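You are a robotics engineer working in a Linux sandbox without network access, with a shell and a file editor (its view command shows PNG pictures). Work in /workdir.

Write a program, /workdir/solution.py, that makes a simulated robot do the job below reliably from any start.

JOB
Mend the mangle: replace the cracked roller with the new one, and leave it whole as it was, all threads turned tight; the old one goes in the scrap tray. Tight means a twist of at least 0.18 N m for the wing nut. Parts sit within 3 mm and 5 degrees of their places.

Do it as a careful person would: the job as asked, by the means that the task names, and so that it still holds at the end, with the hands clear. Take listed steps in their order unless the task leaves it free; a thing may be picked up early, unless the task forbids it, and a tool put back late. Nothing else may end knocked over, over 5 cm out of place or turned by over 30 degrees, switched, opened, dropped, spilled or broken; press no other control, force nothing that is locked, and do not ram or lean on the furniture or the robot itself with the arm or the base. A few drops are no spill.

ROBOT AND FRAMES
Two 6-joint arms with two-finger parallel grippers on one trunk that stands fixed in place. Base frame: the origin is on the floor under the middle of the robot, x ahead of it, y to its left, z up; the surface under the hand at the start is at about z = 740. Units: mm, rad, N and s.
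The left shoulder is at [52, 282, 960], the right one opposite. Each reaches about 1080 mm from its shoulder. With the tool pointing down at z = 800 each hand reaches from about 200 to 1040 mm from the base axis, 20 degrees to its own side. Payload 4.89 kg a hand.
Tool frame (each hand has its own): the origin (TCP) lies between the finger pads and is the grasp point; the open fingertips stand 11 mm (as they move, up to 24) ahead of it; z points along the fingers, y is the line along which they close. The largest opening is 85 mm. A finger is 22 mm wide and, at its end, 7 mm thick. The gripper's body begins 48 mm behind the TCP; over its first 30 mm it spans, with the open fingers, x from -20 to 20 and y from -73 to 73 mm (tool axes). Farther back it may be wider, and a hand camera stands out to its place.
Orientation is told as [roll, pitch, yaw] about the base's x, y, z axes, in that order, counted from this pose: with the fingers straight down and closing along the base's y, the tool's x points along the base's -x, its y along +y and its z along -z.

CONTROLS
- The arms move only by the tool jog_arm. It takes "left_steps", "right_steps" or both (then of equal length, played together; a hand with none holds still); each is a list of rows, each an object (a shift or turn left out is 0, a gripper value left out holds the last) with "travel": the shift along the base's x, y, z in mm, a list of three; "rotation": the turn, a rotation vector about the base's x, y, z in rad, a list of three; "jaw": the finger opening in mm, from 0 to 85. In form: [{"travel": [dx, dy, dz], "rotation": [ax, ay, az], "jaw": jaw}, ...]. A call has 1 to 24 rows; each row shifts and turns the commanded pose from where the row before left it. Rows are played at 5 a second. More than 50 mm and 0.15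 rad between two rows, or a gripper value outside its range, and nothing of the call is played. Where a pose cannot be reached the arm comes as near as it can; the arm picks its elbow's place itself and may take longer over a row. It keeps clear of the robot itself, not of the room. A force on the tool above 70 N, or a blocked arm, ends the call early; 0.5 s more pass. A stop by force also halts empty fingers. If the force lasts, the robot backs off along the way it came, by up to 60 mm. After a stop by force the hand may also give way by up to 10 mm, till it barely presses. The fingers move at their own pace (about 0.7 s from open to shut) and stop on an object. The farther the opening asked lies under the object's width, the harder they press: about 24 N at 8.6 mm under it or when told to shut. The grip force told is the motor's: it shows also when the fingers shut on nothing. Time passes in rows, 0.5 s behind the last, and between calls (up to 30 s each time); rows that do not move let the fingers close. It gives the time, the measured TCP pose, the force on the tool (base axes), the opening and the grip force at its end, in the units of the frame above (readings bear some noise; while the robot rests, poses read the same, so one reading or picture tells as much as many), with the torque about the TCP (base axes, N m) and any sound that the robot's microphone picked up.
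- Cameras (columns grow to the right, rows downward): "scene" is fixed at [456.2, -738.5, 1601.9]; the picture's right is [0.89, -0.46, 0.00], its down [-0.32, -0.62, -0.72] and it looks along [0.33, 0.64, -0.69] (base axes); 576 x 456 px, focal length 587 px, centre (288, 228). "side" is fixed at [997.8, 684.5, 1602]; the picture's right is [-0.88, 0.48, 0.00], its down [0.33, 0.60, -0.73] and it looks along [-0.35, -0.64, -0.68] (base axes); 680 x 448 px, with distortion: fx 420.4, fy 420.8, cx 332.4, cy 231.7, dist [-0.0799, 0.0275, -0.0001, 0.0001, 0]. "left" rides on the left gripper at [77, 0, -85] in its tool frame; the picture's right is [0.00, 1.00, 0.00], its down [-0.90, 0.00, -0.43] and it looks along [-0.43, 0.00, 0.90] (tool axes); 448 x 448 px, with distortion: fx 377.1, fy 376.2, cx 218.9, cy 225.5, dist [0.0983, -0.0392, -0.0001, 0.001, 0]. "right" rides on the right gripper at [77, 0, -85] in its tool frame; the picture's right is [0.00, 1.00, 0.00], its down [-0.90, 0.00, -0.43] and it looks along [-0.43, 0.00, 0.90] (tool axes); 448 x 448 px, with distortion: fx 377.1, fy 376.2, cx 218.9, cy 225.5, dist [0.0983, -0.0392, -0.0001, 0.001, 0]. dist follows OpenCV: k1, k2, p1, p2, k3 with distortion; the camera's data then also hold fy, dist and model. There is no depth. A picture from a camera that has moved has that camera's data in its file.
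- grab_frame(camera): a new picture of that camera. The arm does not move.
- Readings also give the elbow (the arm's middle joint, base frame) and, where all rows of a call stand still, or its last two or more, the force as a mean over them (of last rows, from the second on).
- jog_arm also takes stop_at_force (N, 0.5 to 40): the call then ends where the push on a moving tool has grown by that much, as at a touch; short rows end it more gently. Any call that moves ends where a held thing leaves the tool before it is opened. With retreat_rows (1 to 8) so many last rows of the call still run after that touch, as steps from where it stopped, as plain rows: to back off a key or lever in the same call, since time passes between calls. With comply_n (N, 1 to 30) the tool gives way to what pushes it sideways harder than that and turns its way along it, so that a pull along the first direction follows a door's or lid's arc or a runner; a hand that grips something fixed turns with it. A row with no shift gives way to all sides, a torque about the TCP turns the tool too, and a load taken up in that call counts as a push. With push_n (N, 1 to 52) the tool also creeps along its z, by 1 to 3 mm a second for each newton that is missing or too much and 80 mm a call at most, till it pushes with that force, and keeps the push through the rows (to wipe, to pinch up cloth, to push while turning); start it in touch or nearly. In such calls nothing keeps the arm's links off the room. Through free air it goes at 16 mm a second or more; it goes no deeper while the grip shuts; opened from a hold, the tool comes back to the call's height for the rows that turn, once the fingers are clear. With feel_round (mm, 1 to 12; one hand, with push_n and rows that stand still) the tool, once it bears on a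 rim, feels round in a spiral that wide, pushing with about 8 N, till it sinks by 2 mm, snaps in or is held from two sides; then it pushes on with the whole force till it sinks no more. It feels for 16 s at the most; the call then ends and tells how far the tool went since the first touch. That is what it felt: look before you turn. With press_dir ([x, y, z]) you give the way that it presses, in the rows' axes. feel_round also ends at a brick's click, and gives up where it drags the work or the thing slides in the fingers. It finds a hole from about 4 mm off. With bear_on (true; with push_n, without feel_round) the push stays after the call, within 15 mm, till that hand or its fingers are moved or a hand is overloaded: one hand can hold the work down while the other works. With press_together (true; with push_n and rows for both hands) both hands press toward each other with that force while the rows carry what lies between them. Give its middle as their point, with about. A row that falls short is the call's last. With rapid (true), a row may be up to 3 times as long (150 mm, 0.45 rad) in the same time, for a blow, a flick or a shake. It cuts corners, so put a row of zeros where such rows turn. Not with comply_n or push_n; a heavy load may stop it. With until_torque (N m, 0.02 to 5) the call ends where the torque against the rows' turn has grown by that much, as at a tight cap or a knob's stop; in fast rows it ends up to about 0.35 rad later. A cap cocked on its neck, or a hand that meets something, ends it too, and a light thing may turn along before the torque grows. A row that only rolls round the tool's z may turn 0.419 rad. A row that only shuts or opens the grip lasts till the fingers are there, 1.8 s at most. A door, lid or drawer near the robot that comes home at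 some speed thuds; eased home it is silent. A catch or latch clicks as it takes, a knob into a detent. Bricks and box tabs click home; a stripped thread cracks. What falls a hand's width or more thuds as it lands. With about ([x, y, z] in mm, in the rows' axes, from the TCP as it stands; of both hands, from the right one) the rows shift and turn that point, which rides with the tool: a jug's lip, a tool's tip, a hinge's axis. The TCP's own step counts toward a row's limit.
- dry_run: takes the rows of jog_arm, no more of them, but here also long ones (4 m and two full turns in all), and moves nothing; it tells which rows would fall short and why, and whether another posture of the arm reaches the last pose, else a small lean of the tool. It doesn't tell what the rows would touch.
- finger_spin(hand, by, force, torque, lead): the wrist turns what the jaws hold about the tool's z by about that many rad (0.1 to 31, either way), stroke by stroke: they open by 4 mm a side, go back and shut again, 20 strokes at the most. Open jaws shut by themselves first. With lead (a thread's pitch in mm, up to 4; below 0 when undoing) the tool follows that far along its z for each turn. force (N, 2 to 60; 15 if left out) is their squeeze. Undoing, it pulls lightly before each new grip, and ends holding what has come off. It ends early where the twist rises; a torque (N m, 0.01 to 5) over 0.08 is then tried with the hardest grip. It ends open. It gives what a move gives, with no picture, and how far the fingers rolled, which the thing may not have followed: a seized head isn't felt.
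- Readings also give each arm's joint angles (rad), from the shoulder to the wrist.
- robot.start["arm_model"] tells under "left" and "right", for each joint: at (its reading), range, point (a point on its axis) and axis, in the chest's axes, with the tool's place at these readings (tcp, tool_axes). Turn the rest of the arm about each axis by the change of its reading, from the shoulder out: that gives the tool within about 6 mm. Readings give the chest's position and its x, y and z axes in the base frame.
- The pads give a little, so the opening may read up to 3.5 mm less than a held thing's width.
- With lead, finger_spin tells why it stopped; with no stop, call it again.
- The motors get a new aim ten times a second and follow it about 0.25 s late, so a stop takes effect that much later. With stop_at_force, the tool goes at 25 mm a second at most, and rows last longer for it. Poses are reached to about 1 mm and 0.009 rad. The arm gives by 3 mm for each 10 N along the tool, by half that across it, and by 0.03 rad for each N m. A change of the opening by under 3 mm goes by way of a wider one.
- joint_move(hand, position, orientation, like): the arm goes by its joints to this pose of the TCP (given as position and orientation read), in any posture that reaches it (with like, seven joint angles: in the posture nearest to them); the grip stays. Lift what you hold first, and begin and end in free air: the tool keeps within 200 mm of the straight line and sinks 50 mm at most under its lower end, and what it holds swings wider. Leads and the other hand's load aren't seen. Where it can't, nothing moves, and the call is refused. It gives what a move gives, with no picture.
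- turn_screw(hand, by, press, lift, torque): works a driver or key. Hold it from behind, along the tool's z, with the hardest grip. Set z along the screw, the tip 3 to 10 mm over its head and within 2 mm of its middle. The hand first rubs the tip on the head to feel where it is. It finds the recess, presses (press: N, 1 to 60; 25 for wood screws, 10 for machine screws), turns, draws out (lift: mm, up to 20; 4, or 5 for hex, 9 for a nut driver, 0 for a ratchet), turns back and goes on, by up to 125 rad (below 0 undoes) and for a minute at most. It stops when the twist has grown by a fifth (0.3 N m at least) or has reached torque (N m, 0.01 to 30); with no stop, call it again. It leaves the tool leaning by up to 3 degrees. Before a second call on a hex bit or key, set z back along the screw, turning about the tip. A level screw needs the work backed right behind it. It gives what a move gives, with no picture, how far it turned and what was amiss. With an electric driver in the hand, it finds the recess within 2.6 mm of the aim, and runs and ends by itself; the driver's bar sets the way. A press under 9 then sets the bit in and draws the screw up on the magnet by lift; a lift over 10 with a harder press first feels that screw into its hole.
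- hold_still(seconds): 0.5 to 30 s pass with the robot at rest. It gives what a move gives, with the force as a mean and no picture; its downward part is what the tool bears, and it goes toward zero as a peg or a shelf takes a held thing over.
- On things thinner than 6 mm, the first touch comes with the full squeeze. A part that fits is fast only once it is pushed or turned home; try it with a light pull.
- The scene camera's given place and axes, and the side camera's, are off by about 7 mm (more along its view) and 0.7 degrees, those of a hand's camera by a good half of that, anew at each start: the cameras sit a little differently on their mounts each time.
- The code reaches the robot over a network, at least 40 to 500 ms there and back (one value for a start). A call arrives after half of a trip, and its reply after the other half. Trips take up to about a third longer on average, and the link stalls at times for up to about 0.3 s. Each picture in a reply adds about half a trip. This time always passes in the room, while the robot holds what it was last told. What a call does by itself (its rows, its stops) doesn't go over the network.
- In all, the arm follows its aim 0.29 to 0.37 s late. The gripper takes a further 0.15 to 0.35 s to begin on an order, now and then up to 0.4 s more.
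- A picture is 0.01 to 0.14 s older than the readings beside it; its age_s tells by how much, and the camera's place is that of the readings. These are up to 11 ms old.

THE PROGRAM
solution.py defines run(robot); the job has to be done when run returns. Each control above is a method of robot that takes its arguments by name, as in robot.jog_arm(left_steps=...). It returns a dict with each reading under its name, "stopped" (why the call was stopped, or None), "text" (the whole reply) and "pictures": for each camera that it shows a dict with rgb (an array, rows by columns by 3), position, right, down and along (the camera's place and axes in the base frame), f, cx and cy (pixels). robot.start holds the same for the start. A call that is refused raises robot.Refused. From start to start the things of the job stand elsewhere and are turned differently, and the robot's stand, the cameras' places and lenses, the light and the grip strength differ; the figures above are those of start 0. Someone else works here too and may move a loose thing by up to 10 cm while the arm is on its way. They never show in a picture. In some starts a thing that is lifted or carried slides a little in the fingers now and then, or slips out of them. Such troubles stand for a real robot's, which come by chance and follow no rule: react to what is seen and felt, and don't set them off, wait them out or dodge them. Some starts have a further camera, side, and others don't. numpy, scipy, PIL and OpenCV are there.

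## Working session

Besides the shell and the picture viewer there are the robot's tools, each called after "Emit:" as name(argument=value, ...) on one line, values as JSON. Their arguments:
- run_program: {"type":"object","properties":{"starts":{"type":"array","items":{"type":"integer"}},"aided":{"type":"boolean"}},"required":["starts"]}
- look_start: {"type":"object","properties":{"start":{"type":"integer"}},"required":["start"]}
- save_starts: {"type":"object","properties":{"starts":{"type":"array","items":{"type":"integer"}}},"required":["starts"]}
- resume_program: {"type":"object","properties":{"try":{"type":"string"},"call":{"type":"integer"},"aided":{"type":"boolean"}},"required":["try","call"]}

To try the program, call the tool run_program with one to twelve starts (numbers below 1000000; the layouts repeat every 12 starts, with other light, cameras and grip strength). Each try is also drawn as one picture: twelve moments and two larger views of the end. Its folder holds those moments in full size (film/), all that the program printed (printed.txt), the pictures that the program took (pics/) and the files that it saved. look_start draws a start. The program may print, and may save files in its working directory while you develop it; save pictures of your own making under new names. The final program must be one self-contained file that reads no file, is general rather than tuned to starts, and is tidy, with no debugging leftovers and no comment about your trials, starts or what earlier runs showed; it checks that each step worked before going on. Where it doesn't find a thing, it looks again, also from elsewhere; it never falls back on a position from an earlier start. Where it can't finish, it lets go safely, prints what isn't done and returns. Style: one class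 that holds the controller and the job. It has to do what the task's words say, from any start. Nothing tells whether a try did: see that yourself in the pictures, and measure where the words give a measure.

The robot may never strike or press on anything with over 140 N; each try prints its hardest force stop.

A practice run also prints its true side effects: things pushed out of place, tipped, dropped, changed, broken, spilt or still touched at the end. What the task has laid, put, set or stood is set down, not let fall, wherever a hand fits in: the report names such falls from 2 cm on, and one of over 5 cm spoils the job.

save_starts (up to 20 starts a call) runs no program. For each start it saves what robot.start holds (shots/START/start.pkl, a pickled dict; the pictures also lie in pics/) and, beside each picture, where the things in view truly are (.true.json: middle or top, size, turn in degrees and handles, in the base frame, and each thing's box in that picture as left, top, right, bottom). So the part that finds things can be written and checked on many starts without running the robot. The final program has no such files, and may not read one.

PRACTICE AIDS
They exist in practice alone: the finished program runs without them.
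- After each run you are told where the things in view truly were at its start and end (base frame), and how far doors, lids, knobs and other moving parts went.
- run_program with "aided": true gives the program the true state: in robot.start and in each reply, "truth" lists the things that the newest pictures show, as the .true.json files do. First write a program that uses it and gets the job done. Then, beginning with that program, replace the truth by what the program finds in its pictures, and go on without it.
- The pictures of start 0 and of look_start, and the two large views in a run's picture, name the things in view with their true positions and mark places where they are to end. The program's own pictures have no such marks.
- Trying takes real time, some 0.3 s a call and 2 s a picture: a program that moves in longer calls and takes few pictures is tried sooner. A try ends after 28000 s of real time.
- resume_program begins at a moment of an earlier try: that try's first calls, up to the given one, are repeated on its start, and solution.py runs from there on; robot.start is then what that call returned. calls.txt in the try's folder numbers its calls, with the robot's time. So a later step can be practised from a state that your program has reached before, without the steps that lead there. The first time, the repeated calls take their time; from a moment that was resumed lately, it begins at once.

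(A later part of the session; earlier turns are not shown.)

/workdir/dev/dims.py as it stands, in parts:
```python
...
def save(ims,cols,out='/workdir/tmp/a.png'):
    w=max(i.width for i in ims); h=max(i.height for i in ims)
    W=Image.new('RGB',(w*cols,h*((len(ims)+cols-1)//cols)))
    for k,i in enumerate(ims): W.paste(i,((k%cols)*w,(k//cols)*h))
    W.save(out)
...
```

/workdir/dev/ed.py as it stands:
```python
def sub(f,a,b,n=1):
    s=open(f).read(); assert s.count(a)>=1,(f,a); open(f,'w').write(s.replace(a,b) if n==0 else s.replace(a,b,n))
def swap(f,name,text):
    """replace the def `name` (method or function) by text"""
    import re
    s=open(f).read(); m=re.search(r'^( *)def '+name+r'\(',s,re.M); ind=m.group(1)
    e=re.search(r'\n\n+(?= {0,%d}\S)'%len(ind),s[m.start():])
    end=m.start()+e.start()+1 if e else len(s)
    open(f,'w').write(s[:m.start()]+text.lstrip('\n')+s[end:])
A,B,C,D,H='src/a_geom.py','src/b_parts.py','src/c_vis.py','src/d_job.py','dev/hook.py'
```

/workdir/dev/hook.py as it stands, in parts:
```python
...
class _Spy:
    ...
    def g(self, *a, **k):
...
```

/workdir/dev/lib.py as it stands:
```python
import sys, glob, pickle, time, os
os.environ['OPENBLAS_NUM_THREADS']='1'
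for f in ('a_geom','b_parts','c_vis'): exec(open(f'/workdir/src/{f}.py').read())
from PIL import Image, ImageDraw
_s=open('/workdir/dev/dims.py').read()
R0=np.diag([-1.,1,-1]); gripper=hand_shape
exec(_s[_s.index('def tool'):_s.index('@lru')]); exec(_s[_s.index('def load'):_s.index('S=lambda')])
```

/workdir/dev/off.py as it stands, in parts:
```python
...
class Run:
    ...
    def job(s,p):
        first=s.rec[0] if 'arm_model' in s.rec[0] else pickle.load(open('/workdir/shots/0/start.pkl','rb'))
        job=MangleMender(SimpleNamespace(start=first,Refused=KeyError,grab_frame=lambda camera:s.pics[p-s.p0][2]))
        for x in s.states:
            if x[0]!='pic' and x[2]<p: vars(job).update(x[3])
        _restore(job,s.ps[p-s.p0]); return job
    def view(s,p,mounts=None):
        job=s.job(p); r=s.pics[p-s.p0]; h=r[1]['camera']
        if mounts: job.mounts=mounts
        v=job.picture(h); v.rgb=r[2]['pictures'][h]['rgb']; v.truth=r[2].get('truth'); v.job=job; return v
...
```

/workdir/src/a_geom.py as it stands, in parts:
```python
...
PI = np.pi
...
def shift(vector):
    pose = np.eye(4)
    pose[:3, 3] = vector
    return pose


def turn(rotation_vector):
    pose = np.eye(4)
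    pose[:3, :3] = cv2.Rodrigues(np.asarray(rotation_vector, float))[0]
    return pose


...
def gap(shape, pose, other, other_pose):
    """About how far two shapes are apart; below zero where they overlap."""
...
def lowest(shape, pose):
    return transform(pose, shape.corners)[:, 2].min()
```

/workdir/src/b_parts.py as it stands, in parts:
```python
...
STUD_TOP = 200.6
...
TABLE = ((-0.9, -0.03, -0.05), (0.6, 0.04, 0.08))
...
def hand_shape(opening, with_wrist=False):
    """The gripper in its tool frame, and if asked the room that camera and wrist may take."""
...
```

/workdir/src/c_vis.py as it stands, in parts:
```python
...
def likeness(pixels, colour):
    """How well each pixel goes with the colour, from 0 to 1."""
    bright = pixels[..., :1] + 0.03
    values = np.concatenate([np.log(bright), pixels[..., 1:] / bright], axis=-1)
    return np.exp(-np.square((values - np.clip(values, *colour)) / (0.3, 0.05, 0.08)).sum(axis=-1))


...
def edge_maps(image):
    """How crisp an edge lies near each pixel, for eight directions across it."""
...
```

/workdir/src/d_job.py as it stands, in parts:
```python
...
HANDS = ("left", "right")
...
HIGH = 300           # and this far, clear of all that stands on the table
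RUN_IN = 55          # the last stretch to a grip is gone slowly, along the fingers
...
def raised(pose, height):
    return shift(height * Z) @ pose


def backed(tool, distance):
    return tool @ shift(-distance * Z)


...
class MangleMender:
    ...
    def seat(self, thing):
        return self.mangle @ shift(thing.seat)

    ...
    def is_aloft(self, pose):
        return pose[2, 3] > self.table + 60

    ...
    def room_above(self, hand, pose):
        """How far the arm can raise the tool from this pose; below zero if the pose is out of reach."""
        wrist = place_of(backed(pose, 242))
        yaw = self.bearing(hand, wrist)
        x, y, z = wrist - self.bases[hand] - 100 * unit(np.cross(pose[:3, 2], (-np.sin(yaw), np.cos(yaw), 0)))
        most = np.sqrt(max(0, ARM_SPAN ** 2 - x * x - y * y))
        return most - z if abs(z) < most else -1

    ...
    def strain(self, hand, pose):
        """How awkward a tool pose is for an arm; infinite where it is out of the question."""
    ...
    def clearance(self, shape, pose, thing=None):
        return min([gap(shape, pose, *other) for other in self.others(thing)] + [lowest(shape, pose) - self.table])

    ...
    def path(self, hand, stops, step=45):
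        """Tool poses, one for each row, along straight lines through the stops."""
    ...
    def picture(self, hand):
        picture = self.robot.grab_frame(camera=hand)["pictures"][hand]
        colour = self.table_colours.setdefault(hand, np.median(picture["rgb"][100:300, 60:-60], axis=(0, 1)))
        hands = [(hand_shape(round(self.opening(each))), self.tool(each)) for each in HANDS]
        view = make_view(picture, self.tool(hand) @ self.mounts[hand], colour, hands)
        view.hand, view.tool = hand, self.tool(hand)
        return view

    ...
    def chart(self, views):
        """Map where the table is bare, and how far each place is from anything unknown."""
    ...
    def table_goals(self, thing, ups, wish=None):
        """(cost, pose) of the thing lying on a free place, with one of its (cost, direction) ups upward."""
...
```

```bash
cd /workdir && cat > dev/why.py <<'E'
exec(open('/workdir/dev/off.py').read())
from collections import Counter
def offline(job):
    job.can_reach=lambda hand,stops: all(job.room_above(hand,s)>-1 for s in stops)
    job.withdraw=lambda hand: None
    return job
def why(job,thing,pose,grips):
    c=Counter()
    for hand,grip in product(HANDS,grips):
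        tool,shape=pose@grip.pose,hand_shape(grip.opening,True)
        if not np.isfinite(job.strain(hand,tool)): c[hand,'strain']+=1; continue
        ahead=backed(tool,RUN_IN); above=raised(ahead,max(0,min(job.table+HIGH-ahead[2,3],job.room_above(hand,ahead))))
        rise=max(60,job.table+STUD_TOP+30-lowest(thing.shape,pose)) if job.is_aloft(pose) else 90
        if job.room_above(hand,tool)<=rise: c[hand,'room',round(job.room_above(hand,tool))]+=1
        elif job.clearance(hand_shape(grip.width,True),tool,thing)<=.3: c[hand,'closed']+=1
        elif gap(hand_shape(grip.width+6),tool,thing.shape,pose)<=.3: c[hand,'self']+=1
        elif not all(job.clearance(shape,s,thing)>.3+min(k,4) for k,s in enumerate(job.path(hand,[tool,ahead,above],20))): c[hand,'way']+=1
        else: c[hand,'OK']+=1
    return dict(c)
E
python - <<'E' 2>&1 | cut -c1-260
exec(open('dev/why.py').read())
j=offline(Run('021_start46').job(20)); t=j.nuts[1]; t.pose=j.seat(t); print(why(j,t,t.pose,t.fitting_grips))
j=offline(Run('021_start43').job(28)); t=j.bar; t.pose=j.seat(t); print(why(j,t,t.pose,t.all_grips)); G=j.table_goals(t,[(0,Z)]); print([(round(c,2),g[:3,3]) for c,g in G])
ims=[Image.fromarray((j.bare[::-1,::-1]*255).astype(np.uint8)).resize((540,360),0).convert('RGB')]
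j=offline(Run('021_start41').job(78)); t=j.spring; t.pose=shift((553.8,127.6,753.5))@turn(np.radians(6.4)*Z)@turn(PI*Y); print(why(j,t,t.pose,t.all_grips))
ims+=[Image.fromarray((j.bare[::-1,::-1]*255).astype(np.uint8)).resize((540,360),0).convert('RGB')]
ims+=[Image.fromarray(Run('021_start43').rec[0]['pictures']['scene']['rgb'])]
save(ims,2)
E
```

```text
{('left', 'room', 56): 2, ('right', 'strain'): 2}
{('left', 'OK'): 10, ('left', 'strain'): 192, ('right', 'OK'): 8, ('right', 'strain'): 194}
[]
{('left', 'strain'): 484, ('left', 'closed'): 92, ('left', 'self'): 10, ('right', 'strain'): 440, ('right', 'closed'): 123, ('right', 'room', 62): 2, ('right', 'room', 30): 2, ('right', 'self'): 19}
```

View /workdir/tmp/a.png

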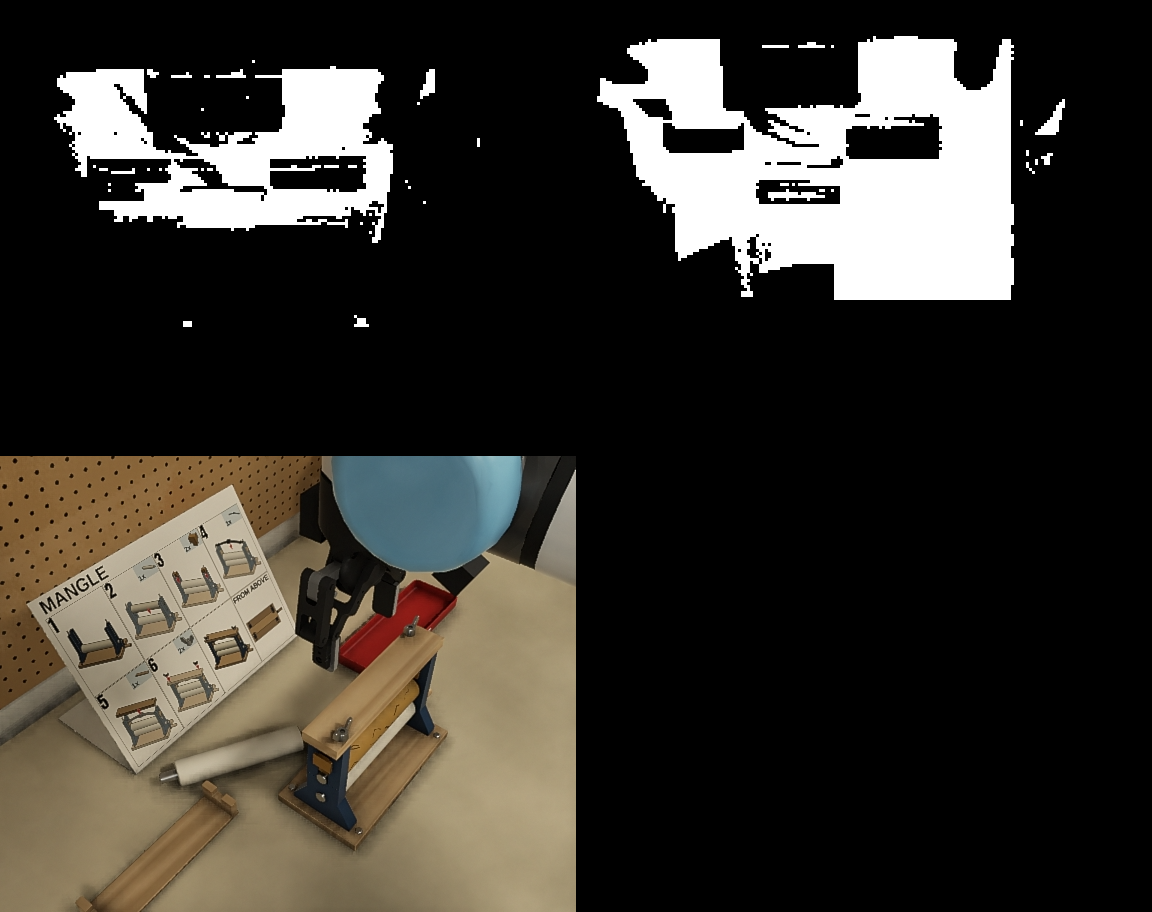

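```bash
cd /workdir && cat src/c_vis.py && python - <<'E' 2>&1 | cut -c1-260
exec(open('dev/why.py').read())
r=Run('021_start43'); ims=[]
m=r.job(20).mounts
for p in (1,2,3,4,5,6):
    v=r.view(p,m); 
    plain = (likeness(v.image, TABLE) > 0.5); flat=(np.max(edge_maps(v.image), axis=0) < 0.45)
    a=v.rgb.copy(); a[~plain,2]=255; a[~flat,0]=255
    ims+= [Image.fromarray(v.rgb).resize((300,300)),Image.fromarray(a).resize((300,300))]
save(ims,4); print(r.job(20).table_colours)
E
```

```text
# ---------------------------------------------------------------- pictures

TINT_GAIN = np.array([1, 2, 2], np.float32)
FAINT_EDGE = 0.05


def camera_pose(picture):
    pose = shift(picture["position"])
    pose[:3, :3] = np.column_stack([picture["right"], picture["down"], picture["along"]])
    return pose


def make_view(picture, pose, table_colour, hands):
    """A picture as brightness and two tints, with the bare table at (1, 0, 0) and the hands masked."""
    balanced = cv2.GaussianBlur(picture["rgb"].astype(np.float32), (0, 0), 0.7) / table_colour
    mix = np.array([[1 / 3, 1 / 3, 1 / 3], [1, -1, 0], [0.5, 0.5, -1]])
    view = SimpleNamespace(image=(balanced @ mix.T).astype(np.float32), pose=pose,
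                           masked=np.zeros(balanced.shape[:2], np.uint8),
                           focal=np.array([picture["f"], picture.get("fy", picture["f"])]),
                           centre=np.array([picture["cx"], picture["cy"]]) - 0.5,
                           lens=picture.get("dist", np.zeros(5)))
    for shape, tool in hands:
        for piece in shape.pieces:
            corners = transform(tool, piece)
            if transform(inverse(pose), corners)[:, 2].min() > 5:
                cv2.fillConvexPoly(view.masked, cv2.convexHull(project(view, corners).astype(np.int32)), 255)
    view.masked = cv2.dilate(view.masked, np.ones((7, 7)))
    view.masked[:4] = view.masked[-4:] = view.masked[:, :4] = view.masked[:, -4:] = 255
    return view


def project(view, points):
    local = (points - view.pose[:3, 3]) @ view.pose[:3, :3]
    flat = np.clip(local[..., :2] / np.maximum(local[..., 2:], 1), -9, 9)
    x, y = flat[..., 0], flat[..., 1]
    k1, k2, p1, p2, k3 = view.lens
    r2 = np.minimum(x * x + y * y, 1)
    scale = 1 + r2 * (k1 + r2 * (k2 + r2 * k3)) + 2 * (p1 * y + p2 * x)
    return np.stack([x * scale + p2 * r2, y * scale + p1 * r2], axis=-1) * view.focal + view.centre


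def sample(image, pixels):
    return cv2.remap(image, pixels.astype(np.float32), None, cv2.INTER_LINEAR, borderMode=cv2.BORDER_REPLICATE)


def in_sight(view, points, screens):
    """Which points the view shows; screens are the (shape, pose) of what may stand in the way."""
    u, v = np.clip(project(view, points).round().astype(int), 0, np.array(view.masked.shape[::-1]) - 1).T
    seen = view.masked[v, u] == 0
    for shape, pose in screens:
        back = inverse(pose)
        seen[seen] = ~hidden(shape, transform(back, points[seen]), transform(back, place_of(view.pose)))
    return seen


def outline(shape, pose, eye, creases):
    """Points and tangents of the shape's contour as seen from the eye, with or without its creases."""
    eye = transform(inverse(pose), eye)
    facing = np.einsum("nkj,nj->nk", shape.normals, eye - shape.points) > 0
    keep = (facing[:, 0] != facing[:, 1]) | (facing[:, 0] & shape.sharp & creases)
    keep[keep] = ~hidden(shape, shape.points[keep], eye)
    return transform(pose, shape.points[keep]), shape.tangents[keep] @ pose[:3, :3].T


def face_spots(shape, pose, eye):
    eye = transform(inverse(pose), eye)
    facing = (shape.spots[:, 1] * unit(eye - shape.spots[:, 0])).sum(axis=1) > 0.3
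    return transform(pose, shape.spots[facing, 0])


def edge_weight(square_step, brightness):
    return square_step / (square_step + FAINT_EDGE ** 2 * (0.15 + brightness))


def edge_offsets(view, points, tangents, reach):
    """Look across each edge point for the picture's edge, up to reach pixels away.

    Gives its offset in pixels, its weight from 0 to 1, and the offset that a shift of 1 mm causes."""
    pixels = project(view, points)
    per_mm = project(view, points[:, None] + np.eye(3)) - pixels[:, None]
    along = unit(np.einsum("nj,njk->nk", tangents, per_mm))
    across = along[:, ::-1] * (1, -1)
    steps = np.arange(-reach - 4, reach + 5)
    line = pixels[:, None] + steps[:, None] * across[:, None]
    profile = sum(sample(view.image, line + side * along[:, None]) for side in (-1, 0, 1)) / 3
    rise = (profile[:, 2:] - profile[:, :-2]) * TINT_GAIN
    slope = length(rise)
    crisp = np.minimum(slope[:, 3:-3], length(rise[:, 3:-3] - (rise[:, :-6] + rise[:, 6:]) / 2))
    before, here, after = slope[:, 2:-4], slope[:, 3:-3], slope[:, 4:-2]
    weight = edge_weight(crisp ** 2, profile[:, 4:-4, 0]) * (here > before) * (here >= after)
    offset = steps[4:-4] + np.clip((after - before) / (2 * np.maximum(2 * here - before - after, 1e-6)), -1, 1)
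    merit = weight * crisp ** 0.3 * np.exp(-(offset / reach) ** 2)
    best = np.arange(len(points)), merit.argmax(axis=1)
    return offset[best], weight[best], np.einsum("njk,nk->nj", per_mm, across)


def twist_rows(frame, points, gradients):
    """How the edge offsets change as the points shift and turn with the frame, in its own axes."""
    return np.hstack([gradients @ frame[:3, :3], np.cross(points - frame[:3, 3], gradients) @ frame[:3, :3]])


def twist_between(start, end):
    return np.concatenate([place_of(end) - place_of(start), rotation_between(start, end)]).reshape(2, 3).dot(
        start[:3, :3]).ravel()


def twisted(pose, twist):
    return pose @ shift(twist[:3]) @ turn(twist[3:])


def edge_terms(view, shape, pose, screens, reach):
    """The shape's visible edge points in a view, with their offsets, robust weights and gradients."""
    points, tangents = outline(shape, pose, place_of(view.pose), True)
    seen = in_sight(view, points, screens)
    if not seen.any():
        return np.zeros((0, 3)), np.zeros(0), np.zeros(0), np.zeros((0, 3))
    offsets, weights, gradients = edge_offsets(view, points[seen], tangents[seen], reach)
    return points[seen], offsets, weights / (1 + (offsets / (0.35 * reach)) ** 2), gradients


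def fit(shape, pose, views, screens, slack, frame=None, reaches=(7, 5, 4, 3, 2, 2)):
    """Pull the shape onto the edges in the views.

    Slack tells how far it is likely to be off along and about the axes of the frame."""
    start = shift(place_of(pose)) if frame is None else frame
    frame, relative = start, inverse(start) @ pose
    stiffness = 1 / np.square(slack)
    for reach in reaches:
        matrix, pull = np.diag(stiffness), -stiffness * twist_between(start, frame)
        for view in views:
            points, offsets, weights, gradients = edge_terms(view, shape, frame @ relative, screens, reach)
            rows = twist_rows(frame, points, gradients)
            matrix += (rows.T * weights) @ rows
            pull += (rows.T * weights) @ offsets
        frame = twisted(frame, np.linalg.solve(matrix, pull))
    return frame @ relative


def likeness(pixels, colour):
    """How well each pixel goes with the colour, from 0 to 1."""
    bright = pixels[..., :1] + 0.03
    values = np.concatenate([np.log(bright), pixels[..., 1:] / bright], axis=-1)
    return np.exp(-np.square((values - np.clip(values, *colour)) / (0.3, 0.05, 0.08)).sum(axis=-1))


def support(shape, pose, views, screens, colour=None, partly=False):
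    """How well the views bear out the shape at this pose, from 0 to 1; weak views and weak ends count most."""
    marks, shares = [], []
    for view in views:
        points, tangents = outline(shape, pose, place_of(view.pose), shape.radius < 50)
        seen = in_sight(view, points, screens)
        if seen.sum() < (8 if partly else max(8, 0.15 * len(seen))):
            continue
        offsets, weights, gradients = edge_offsets(view, points[seen], tangents[seen], 2)
        hits = weights * np.exp(-np.square(offsets / np.maximum(1.5, 0.9 * length(gradients))))
        along = transform(inverse(pose), points[seen])[:, 1] / shape.corners[:, 1].max()
        ends = [hits[side * along > 0.7].mean() for side in BOTH if (side * along > 0.7).sum() > 8]
        mark = (hits.mean() + min(ends + [hits.mean()])) / 2
        if colour:
            spots = face_spots(shape, pose, place_of(view.pose))
            spots = spots[in_sight(view, spots, screens)]
            if len(spots):
                mark *= min(1, 0.3 + likeness(sample(view.image, project(view, spots)[None]), colour).mean())
        marks.append(mark)
        shares.append(seen.mean())
    if not marks:
        return 0.0
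    shown = 1 if partly else min(1, 0.4 + 1.5 * sum(shares))
    return shown * np.exp(np.average(np.log(np.add(marks, 0.01)), weights=shares))


def edge_maps(image):
    """How crisp an edge lies near each pixel, for eight directions across it."""
    crisp = (image - cv2.GaussianBlur(image, (0, 0), 3)) * TINT_GAIN
    du, dv = (cv2.Sobel(crisp, -1, *order, scale=0.25) for order in ((1, 0), (0, 1)))
    uu, vv, uv = (du * du).sum(axis=2), (dv * dv).sum(axis=2), (du * dv).sum(axis=2)
    strength = edge_weight(uu + vv, image[..., 0])
    direction = np.arctan2(2 * uv, uu - vv) / 2
    return [cv2.GaussianBlur(strength * np.cos(direction - k * PI / 8) ** 4, (0, 0), 0.8) for k in range(8)]


def sweep(view, thing, tile, size):
    """Slide the thing's outlines over a square tile of a level surface: (mark, pose) for each way to lie."""
    eye, cell = place_of(view.pose), thing.cell
    span, rim = int(size / 2 / cell) + 1, int(1.6 * thing.shape.radius / cell)
    middle = tile + thing.lies[0][2, 3] * Z
    axis = np.arange(-span - rim, span + rim + 1) * cell
    pixels = project(view, middle + axis[None, :, None] * X + axis[:, None, None] * Y)
    plan = sample(view.image, pixels)
    maps = edge_maps(plan) + [likeness(plan, thing.colour)]
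    maps = np.where(sample(view.masked, pixels) == 0, maps, 0.15).astype(np.float32)

    def flatten(points):
        return (eye + (points - eye) * (middle[2] - eye[2]) / (points[:, 2:] - eye[2]) - middle)[:, :2] / cell

    def mean_over(layers, points, most):
        cells = np.clip(flatten(points).round().astype(int), -rim, rim) + rim
        chosen = list(zip(layers, cells))[::len(cells) // most + 1]
        return sum(maps[k, v:v + 2 * span + 1, u:u + 2 * span + 1] for k, (u, v) in chosen) / len(chosen)

    found = []
    for lie in thing.lies:
        pose = shift(tile) @ lie
        points, tangents = outline(thing.shape, pose, eye, thing.shape.radius < 50)
        along = flatten(points + tangents) - flatten(points)
        layers = np.round(np.arctan2(along[:, 0], -along[:, 1]) * 8 / PI).astype(int) % 8
        spots = face_spots(thing.shape, pose, eye)
        marks = mean_over(layers, points, 120) * (0.4 + 0.6 * mean_over([8] * len(spots), spots, 30))
        v, u = np.unravel_index(marks.argmax(), marks.shape)
        found.append((marks[v, u], shift(((u - span) * cell, (v - span) * cell, 0)) @ pose))
    return found


def apart(thing, pose, other):
    """How far the thing's ends and top move from one pose to the other, either way round."""
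    marks = np.array([thing.shape.radius * Y, -thing.shape.radius * Y, (0 if thing.pieces is ROLLER else 20) * Z])
    return min(length(transform(pose, marks) - transform(other @ side, marks)).max()
               for side in (np.eye(4), HALF_TURN))


def distinct(thing, found, count):
    """The best poses among (mark, pose) pairs, leaving out near copies."""
    poses = []
    for _, pose in sorted(found, key=lambda item: -item[0]):
        if all(apart(thing, pose, other) > 6 * thing.cell for other in poses):
            poses.append(pose)
            if len(poses) == count:
                break
    return poses


def search(view, thing, areas):
    """Rough poses of the thing in a view, lying in one of the level areas (middle, half width)."""
    size = 50 * thing.cell + 40
    found = []
    for middle, half in areas:
        count = int(np.ceil(2 * half / size))
        for u, v in product((np.arange(count) - (count - 1) / 2) * size, repeat=2):
            tile = middle + u * X + v * Y
            if in_sight(view, tile + box((-1, 0, 1), (-1, 0, 1), (0,)) * size / 3, []).any():
                found += [(mark, np.append(pose[:2, 3], tile[2])) for mark, pose in sweep(view, thing, tile, size)]
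    places = []
    for _, place in sorted(found, key=lambda item: -item[0]):
        if len(places) < 5 and all(length(place - other) > thing.shape.radius / 2 for other in places):
            places.append(place)
    return [pose for rank, place in enumerate(places)
            for pose in distinct(thing, sweep(view, thing, place, 16 * thing.cell), 6 - rank)]

{'left': array([133., 114.,  84.]), 'right': array([132., 114.,  87.])}
```

View /workdir/tmp/a.png

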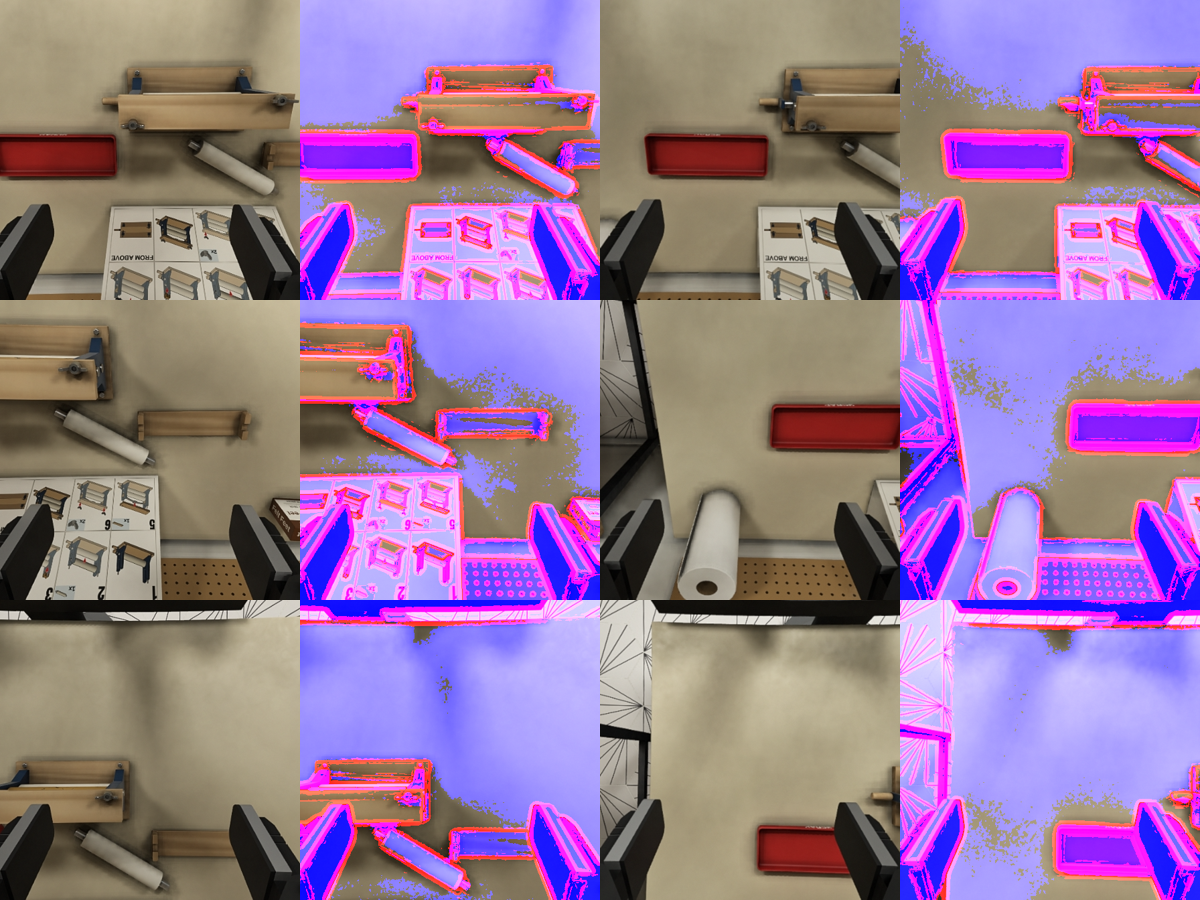

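```bash
cd /workdir && python - <<'E'
exec(open('dev/ed.py').read())
sub(C,'''def make_view(''','''def plain_colour(rgb):
    """The colour of the picture's widest plain stretches; from above the table, that is the table's."""
    smooth = cv2.GaussianBlur(np.log(rgb.astype(np.float32) + 20), (0, 0), 1.5)
    even = cv2.morphologyEx(smooth, cv2.MORPH_GRADIENT, np.ones((3, 3))).max(axis=2) < 0.06
    room = cv2.distanceTransform(even.astype(np.uint8), cv2.DIST_L2, 3)
    return np.median(rgb[room >= np.percentile(room, 65)], axis=0)


def make_view(''')
sub(D,'''        colour = self.table_colours.setdefault(hand, np.median(picture["rgb"][100:300, 60:-60], axis=(0, 1)))
''','''        colour = self.table_colours.setdefault(hand, plain_colour(picture["rgb"]))
''')
E
cat dev/lib.py | head -5
python - <<'E' 2>&1 | cut -c1-260
exec(open('dev/why.py').read())
import glob
ims=[]
for d in sorted(glob.glob('runs/021*')+glob.glob('runs/018*')):
    r=Run(d[5:]); j=r.job(20); old=dict(j.table_colours)
    new={h:plain_colour(next(x[2]['pictures'][h]['rgb'] for x in r.pics if x[1]['camera']==h)) for h in HANDS}
    out=[]
    for h in HANDS:
        b=new[h]/old[h]; m=b.mean(); out.append(np.round([np.log(m),(b[0]-b[1])/m,((b[0]+b[1])/2-b[2])/m],2).tolist())
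    vs=[]
    for p in range(1,15):
        jj=r.job(p); jj.mounts=j.mounts; jj.table_colours=new; vs.append(jj.picture(r.pics[p-1][1]['camera']))
    n0=j.bare.sum(); j.bare=np.zeros_like(j.bare); j.chart(vs)
    print(d[5:],out,n0,j.bare.sum())
    ims.append(Image.fromarray((j.bare[::-1,::-1]*255).astype(np.uint8)).resize((270,180),0).convert('RGB'))
save(ims,5)
E
```

```text
import sys, glob, pickle, time, os
os.environ['OPENBLAS_NUM_THREADS']='1'
for f in ('a_geom','b_parts','c_vis'): exec(open(f'/workdir/src/{f}.py').read())
from PIL import Image, ImageDraw
_s=open('/workdir/dev/dims.py').read()
018_start24 [[0.01, -0.0, 0.0], [0.01, -0.0, 0.0]] 7941 8025
018_start25 [[0.01, 0.01, 0.01], [0.01, 0.01, 0.01]] 8128 8169
018_start26 [[0.03, 0.01, 0.01], [0.01, -0.0, 0.02]] 7594 7600
018_start27 [[-0.0, 0.0, 0.01], [0.01, -0.0, 0.01]] 8290 8185
018_start28 [[0.0, -0.0, 0.02], [0.0, -0.0, 0.01]] 10729 9974
018_start29 [[0.0, -0.01, 0.0], [-0.02, 0.01, 0.02]] 8335 8404
018_start30 [[0.02, 0.01, 0.01], [0.01, 0.01, 0.01]] 7656 7606
018_start32 [[-0.01, 0.0, -0.0], [-0.0, 0.0, 0.01]] 8676 8894
018_start33 [[-0.0, 0.0, 0.0], [0.0, -0.0, 0.01]] 8379 8038
018_start34 [[0.01, 0.01, 0.01], [0.03, 0.01, 0.04]] 8277 8116
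018_start35 [[-0.0, 0.01, 0.0], [-0.0, 0.01, 0.01]] 8429 8401
018_start7 [[0.04, -0.01, -0.02], [0.01, -0.0, -0.0]] 8446 9108
021_start24 [[0.11, -0.05, -0.04], [0.05, -0.04, -0.03]] 8518 9394
021_start37 [[0.05, 0.0, -0.02], [0.02, -0.0, -0.02]] 9450 9607
021_start38 [[0.17, -0.01, -0.01], [-0.04, -0.01, -0.02]] 8936 9041
021_start39 [[0.02, -0.01, -0.01], [0.01, -0.01, -0.01]] 9135 9177
021_start40 [[0.04, -0.02, -0.03], [0.05, -0.04, -0.06]] 8695 9239
021_start41 [[0.22, -0.06, -0.09], [0.07, -0.01, -0.02]] 7752 9095
021_start42 [[0.12, -0.02, -0.02], [0.06, -0.01, -0.02]] 8863 8964
021_start43 [[0.32, -0.08, -0.13], [0.22, -0.08, -0.1]] 3412 9000
021_start44 [[0.16, -0.07, -0.1], [0.07, -0.03, -0.05]] 7915 9501
021_start45 [[0.13, -0.06, -0.11], [0.01, -0.01, -0.0]] 8227 9052
021_start46 [[0.09, -0.01, -0.02], [0.02, -0.0, -0.01]] 9829 10157
021_start47 [[0.08, -0.05, -0.04], [0.02, -0.02, -0.02]] 8731 9357
```

View /workdir/tmp/a.png

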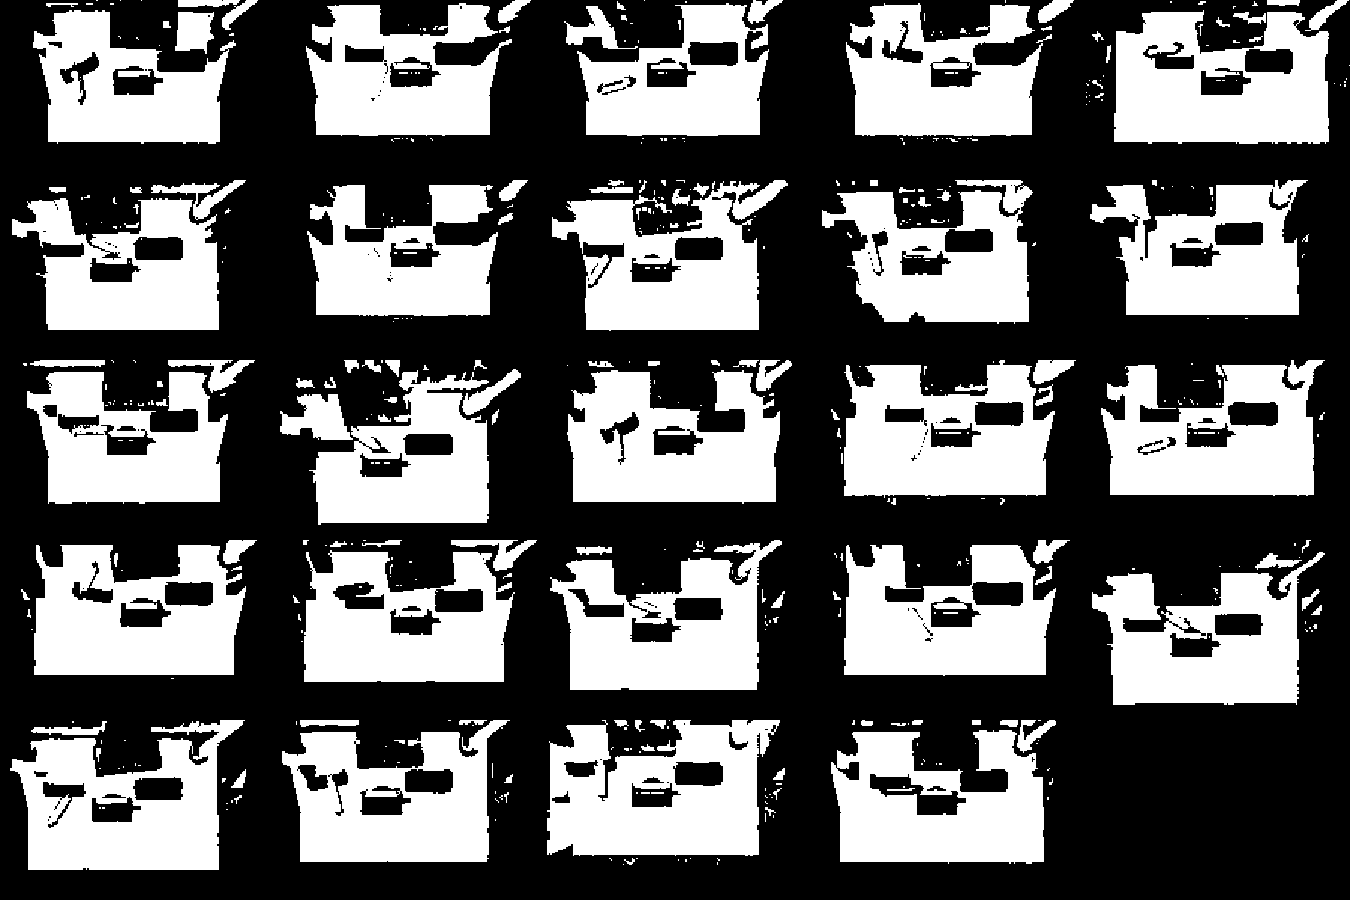

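```bash
cd /workdir && cat src/a_geom.py | sed -n 1,154p
```

```text
"""Mend the mangle: swap the cracked roller for the new one and put all back together.

Every thing is a union of convex pieces of known size. Things are found by matching their
outlines in the hand cameras' pictures, and the same shapes keep the hands from hitting them.
Poses are 4x4 matrices in the base frame; units are mm, rad, N and N m.
"""
from contextlib import suppress
from functools import lru_cache
from itertools import islice, product
from types import SimpleNamespace

import cv2
import numpy as np
from scipy.spatial import ConvexHull
from scipy.spatial.transform import Rotation

PI = np.pi
X, Y, Z = np.eye(3)
BOTH = (1, -1)


# ---------------------------------------------------------------- poses

def shift(vector):
    pose = np.eye(4)
    pose[:3, 3] = vector
    return pose


def turn(rotation_vector):
    pose = np.eye(4)
    pose[:3, :3] = cv2.Rodrigues(np.asarray(rotation_vector, float))[0]
    return pose


def inverse(pose):
    return np.linalg.inv(pose)


def place_of(pose):
    return pose[:3, 3].copy()


def transform(pose, points):
    return np.asarray(points) @ pose[:3, :3].T + pose[:3, 3]


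def length(vector):
    return np.linalg.norm(vector, axis=-1)


def unit(vector):
    return vector / (np.linalg.norm(vector, axis=-1, keepdims=True) + 1e-9)


def rotation_between(start, end):
    return Rotation.from_matrix(end[:3, :3] @ start[:3, :3].T).as_rotvec()


def angle_between(a, b):
    return np.arccos(np.clip(unit(a) @ unit(b), -1, 1))


def swing(a, b):
    """The rotation vector that takes direction a to direction b the shortest way."""
    return unit(np.cross(a, b)) * angle_between(a, b)


# ---------------------------------------------------------------- shapes

def box(xs, ys, zs):
    return np.array(list(product(xs, ys, zs)), float)


def rod(axis, centre, *rings, sides=20):
    """A round piece along a main axis; each ring is (place along the axis, radius)."""
    angles = np.arange(sides) * 2 * PI / sides
    circle = np.outer(np.cos(angles), np.roll(axis, 1)) + np.outer(np.sin(angles), np.roll(axis, 2))
    return np.vstack([centre + along * axis + radius * circle for along, radius in rings])


def hull(*pieces):
    return np.vstack(pieces)


def pair(*pieces):
    """The pieces, and their copies half a turn round the z axis."""
    return [piece * (side, side, 1) for piece in pieces for side in BOTH]


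def depths(shape, points):
    """How far each point lies outside the shape; below zero inside it."""
    heights = points @ shape.planes[:, :3].T + shape.planes[:, 3]
    return np.maximum.reduceat(heights, shape.firsts, axis=1).min(axis=1)


def solid(pieces, spacing):
    """Convex pieces as planes, points along their edges and spots on their faces."""
    planes, edges, spots = [], [], []
    for corners in pieces:
        body = ConvexHull(corners)
        normals = body.equations[:, :3]
        planes.append(np.unique(body.equations.round(5), axis=0))
        for face, triangle in enumerate(corners[body.simplices]):
            area = length(np.cross(*(triangle[1:] - triangle[0]))) / 2
            for k in range(int(area / (2 * spacing) ** 2 + face * 0.618 % 1)):
                u, v = np.sqrt((k * 0.755 + 0.45) % 1), (k * 0.570 + 0.5) % 1
                spots.append(((1 - u, u * v, u - u * v) @ triangle, normals[face]))
            for corner, other in enumerate(body.neighbors[face]):
                if other > face and normals[face] @ normals[other] < 0.9999:
                    a, b = np.delete(triangle, corner, axis=0)
                    count = max(1, round(length(b - a) / spacing))
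                    edges += [(a + (b - a) * (k + 0.5) / count, unit(b - a), normals[face], normals[other])
                              for k in range(count)]
    shape = SimpleNamespace(pieces=pieces, planes=np.vstack(planes), corners=np.vstack(pieces),
                            firsts=np.cumsum([0] + [len(p) for p in planes[:-1]]))
    edges, spots = np.array(edges), np.array(spots)
    for a, b in ((2, 3), (3, 2)):
        edges = edges[depths(shape, edges[:, 0] + 0.3 * edges[:, a] - 0.1 * edges[:, b]) > 0]
    shape.spots = spots[depths(shape, spots[:, 0] + 0.3 * spots[:, 1]) > 0]
    shape.points, shape.tangents, shape.normals = edges[:, 0], edges[:, 1], edges[:, 2:]
    shape.sharp = (edges[:, 2] * edges[:, 3]).sum(axis=1) < 0.75
    shape.radius = length(shape.corners).max()
    return shape


def hidden(shape, points, eye):
    """Which of the points the shape hides from the eye, all in the shape's frame."""
    result = np.zeros(len(points), bool)
    near = length(np.cross(eye, unit(points - eye))) < shape.radius
    if near.any():
        at_point = (points[near] @ shape.planes[:, :3].T + shape.planes[:, 3] + 0.1).astype(np.float32)
        slope = (shape.planes[:, :3] @ eye + shape.planes[:, 3]).astype(np.float32) - at_point
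        crossing = -at_point / np.where(slope == 0, 1e-6, slope)
        enter = np.maximum.reduceat(np.where(slope < 0, crossing, 0), shape.firsts, axis=1)
        leave = np.minimum.reduceat(np.where(slope < 0, 1, crossing), shape.firsts, axis=1)
        result[near] = (np.maximum(enter, 0) < np.minimum(leave, 1)).any(axis=1)
    return result


def gap(shape, pose, other, other_pose):
    """About how far two shapes are apart; below zero where they overlap."""
    nearest = 60.0
    for a, b, relative in ((shape, other, inverse(other_pose) @ pose), (other, shape, inverse(pose) @ other_pose)):
        points = transform(relative, a.points)
        close = ((points > b.corners.min(axis=0) - 30) & (points < b.corners.max(axis=0) + 30)).all(axis=1)
        if close.any():
            nearest = min(nearest, depths(b, points[close]).min())
    return nearest


def lowest(shape, pose):
    return transform(pose, shape.corners)[:, 2].min()
```

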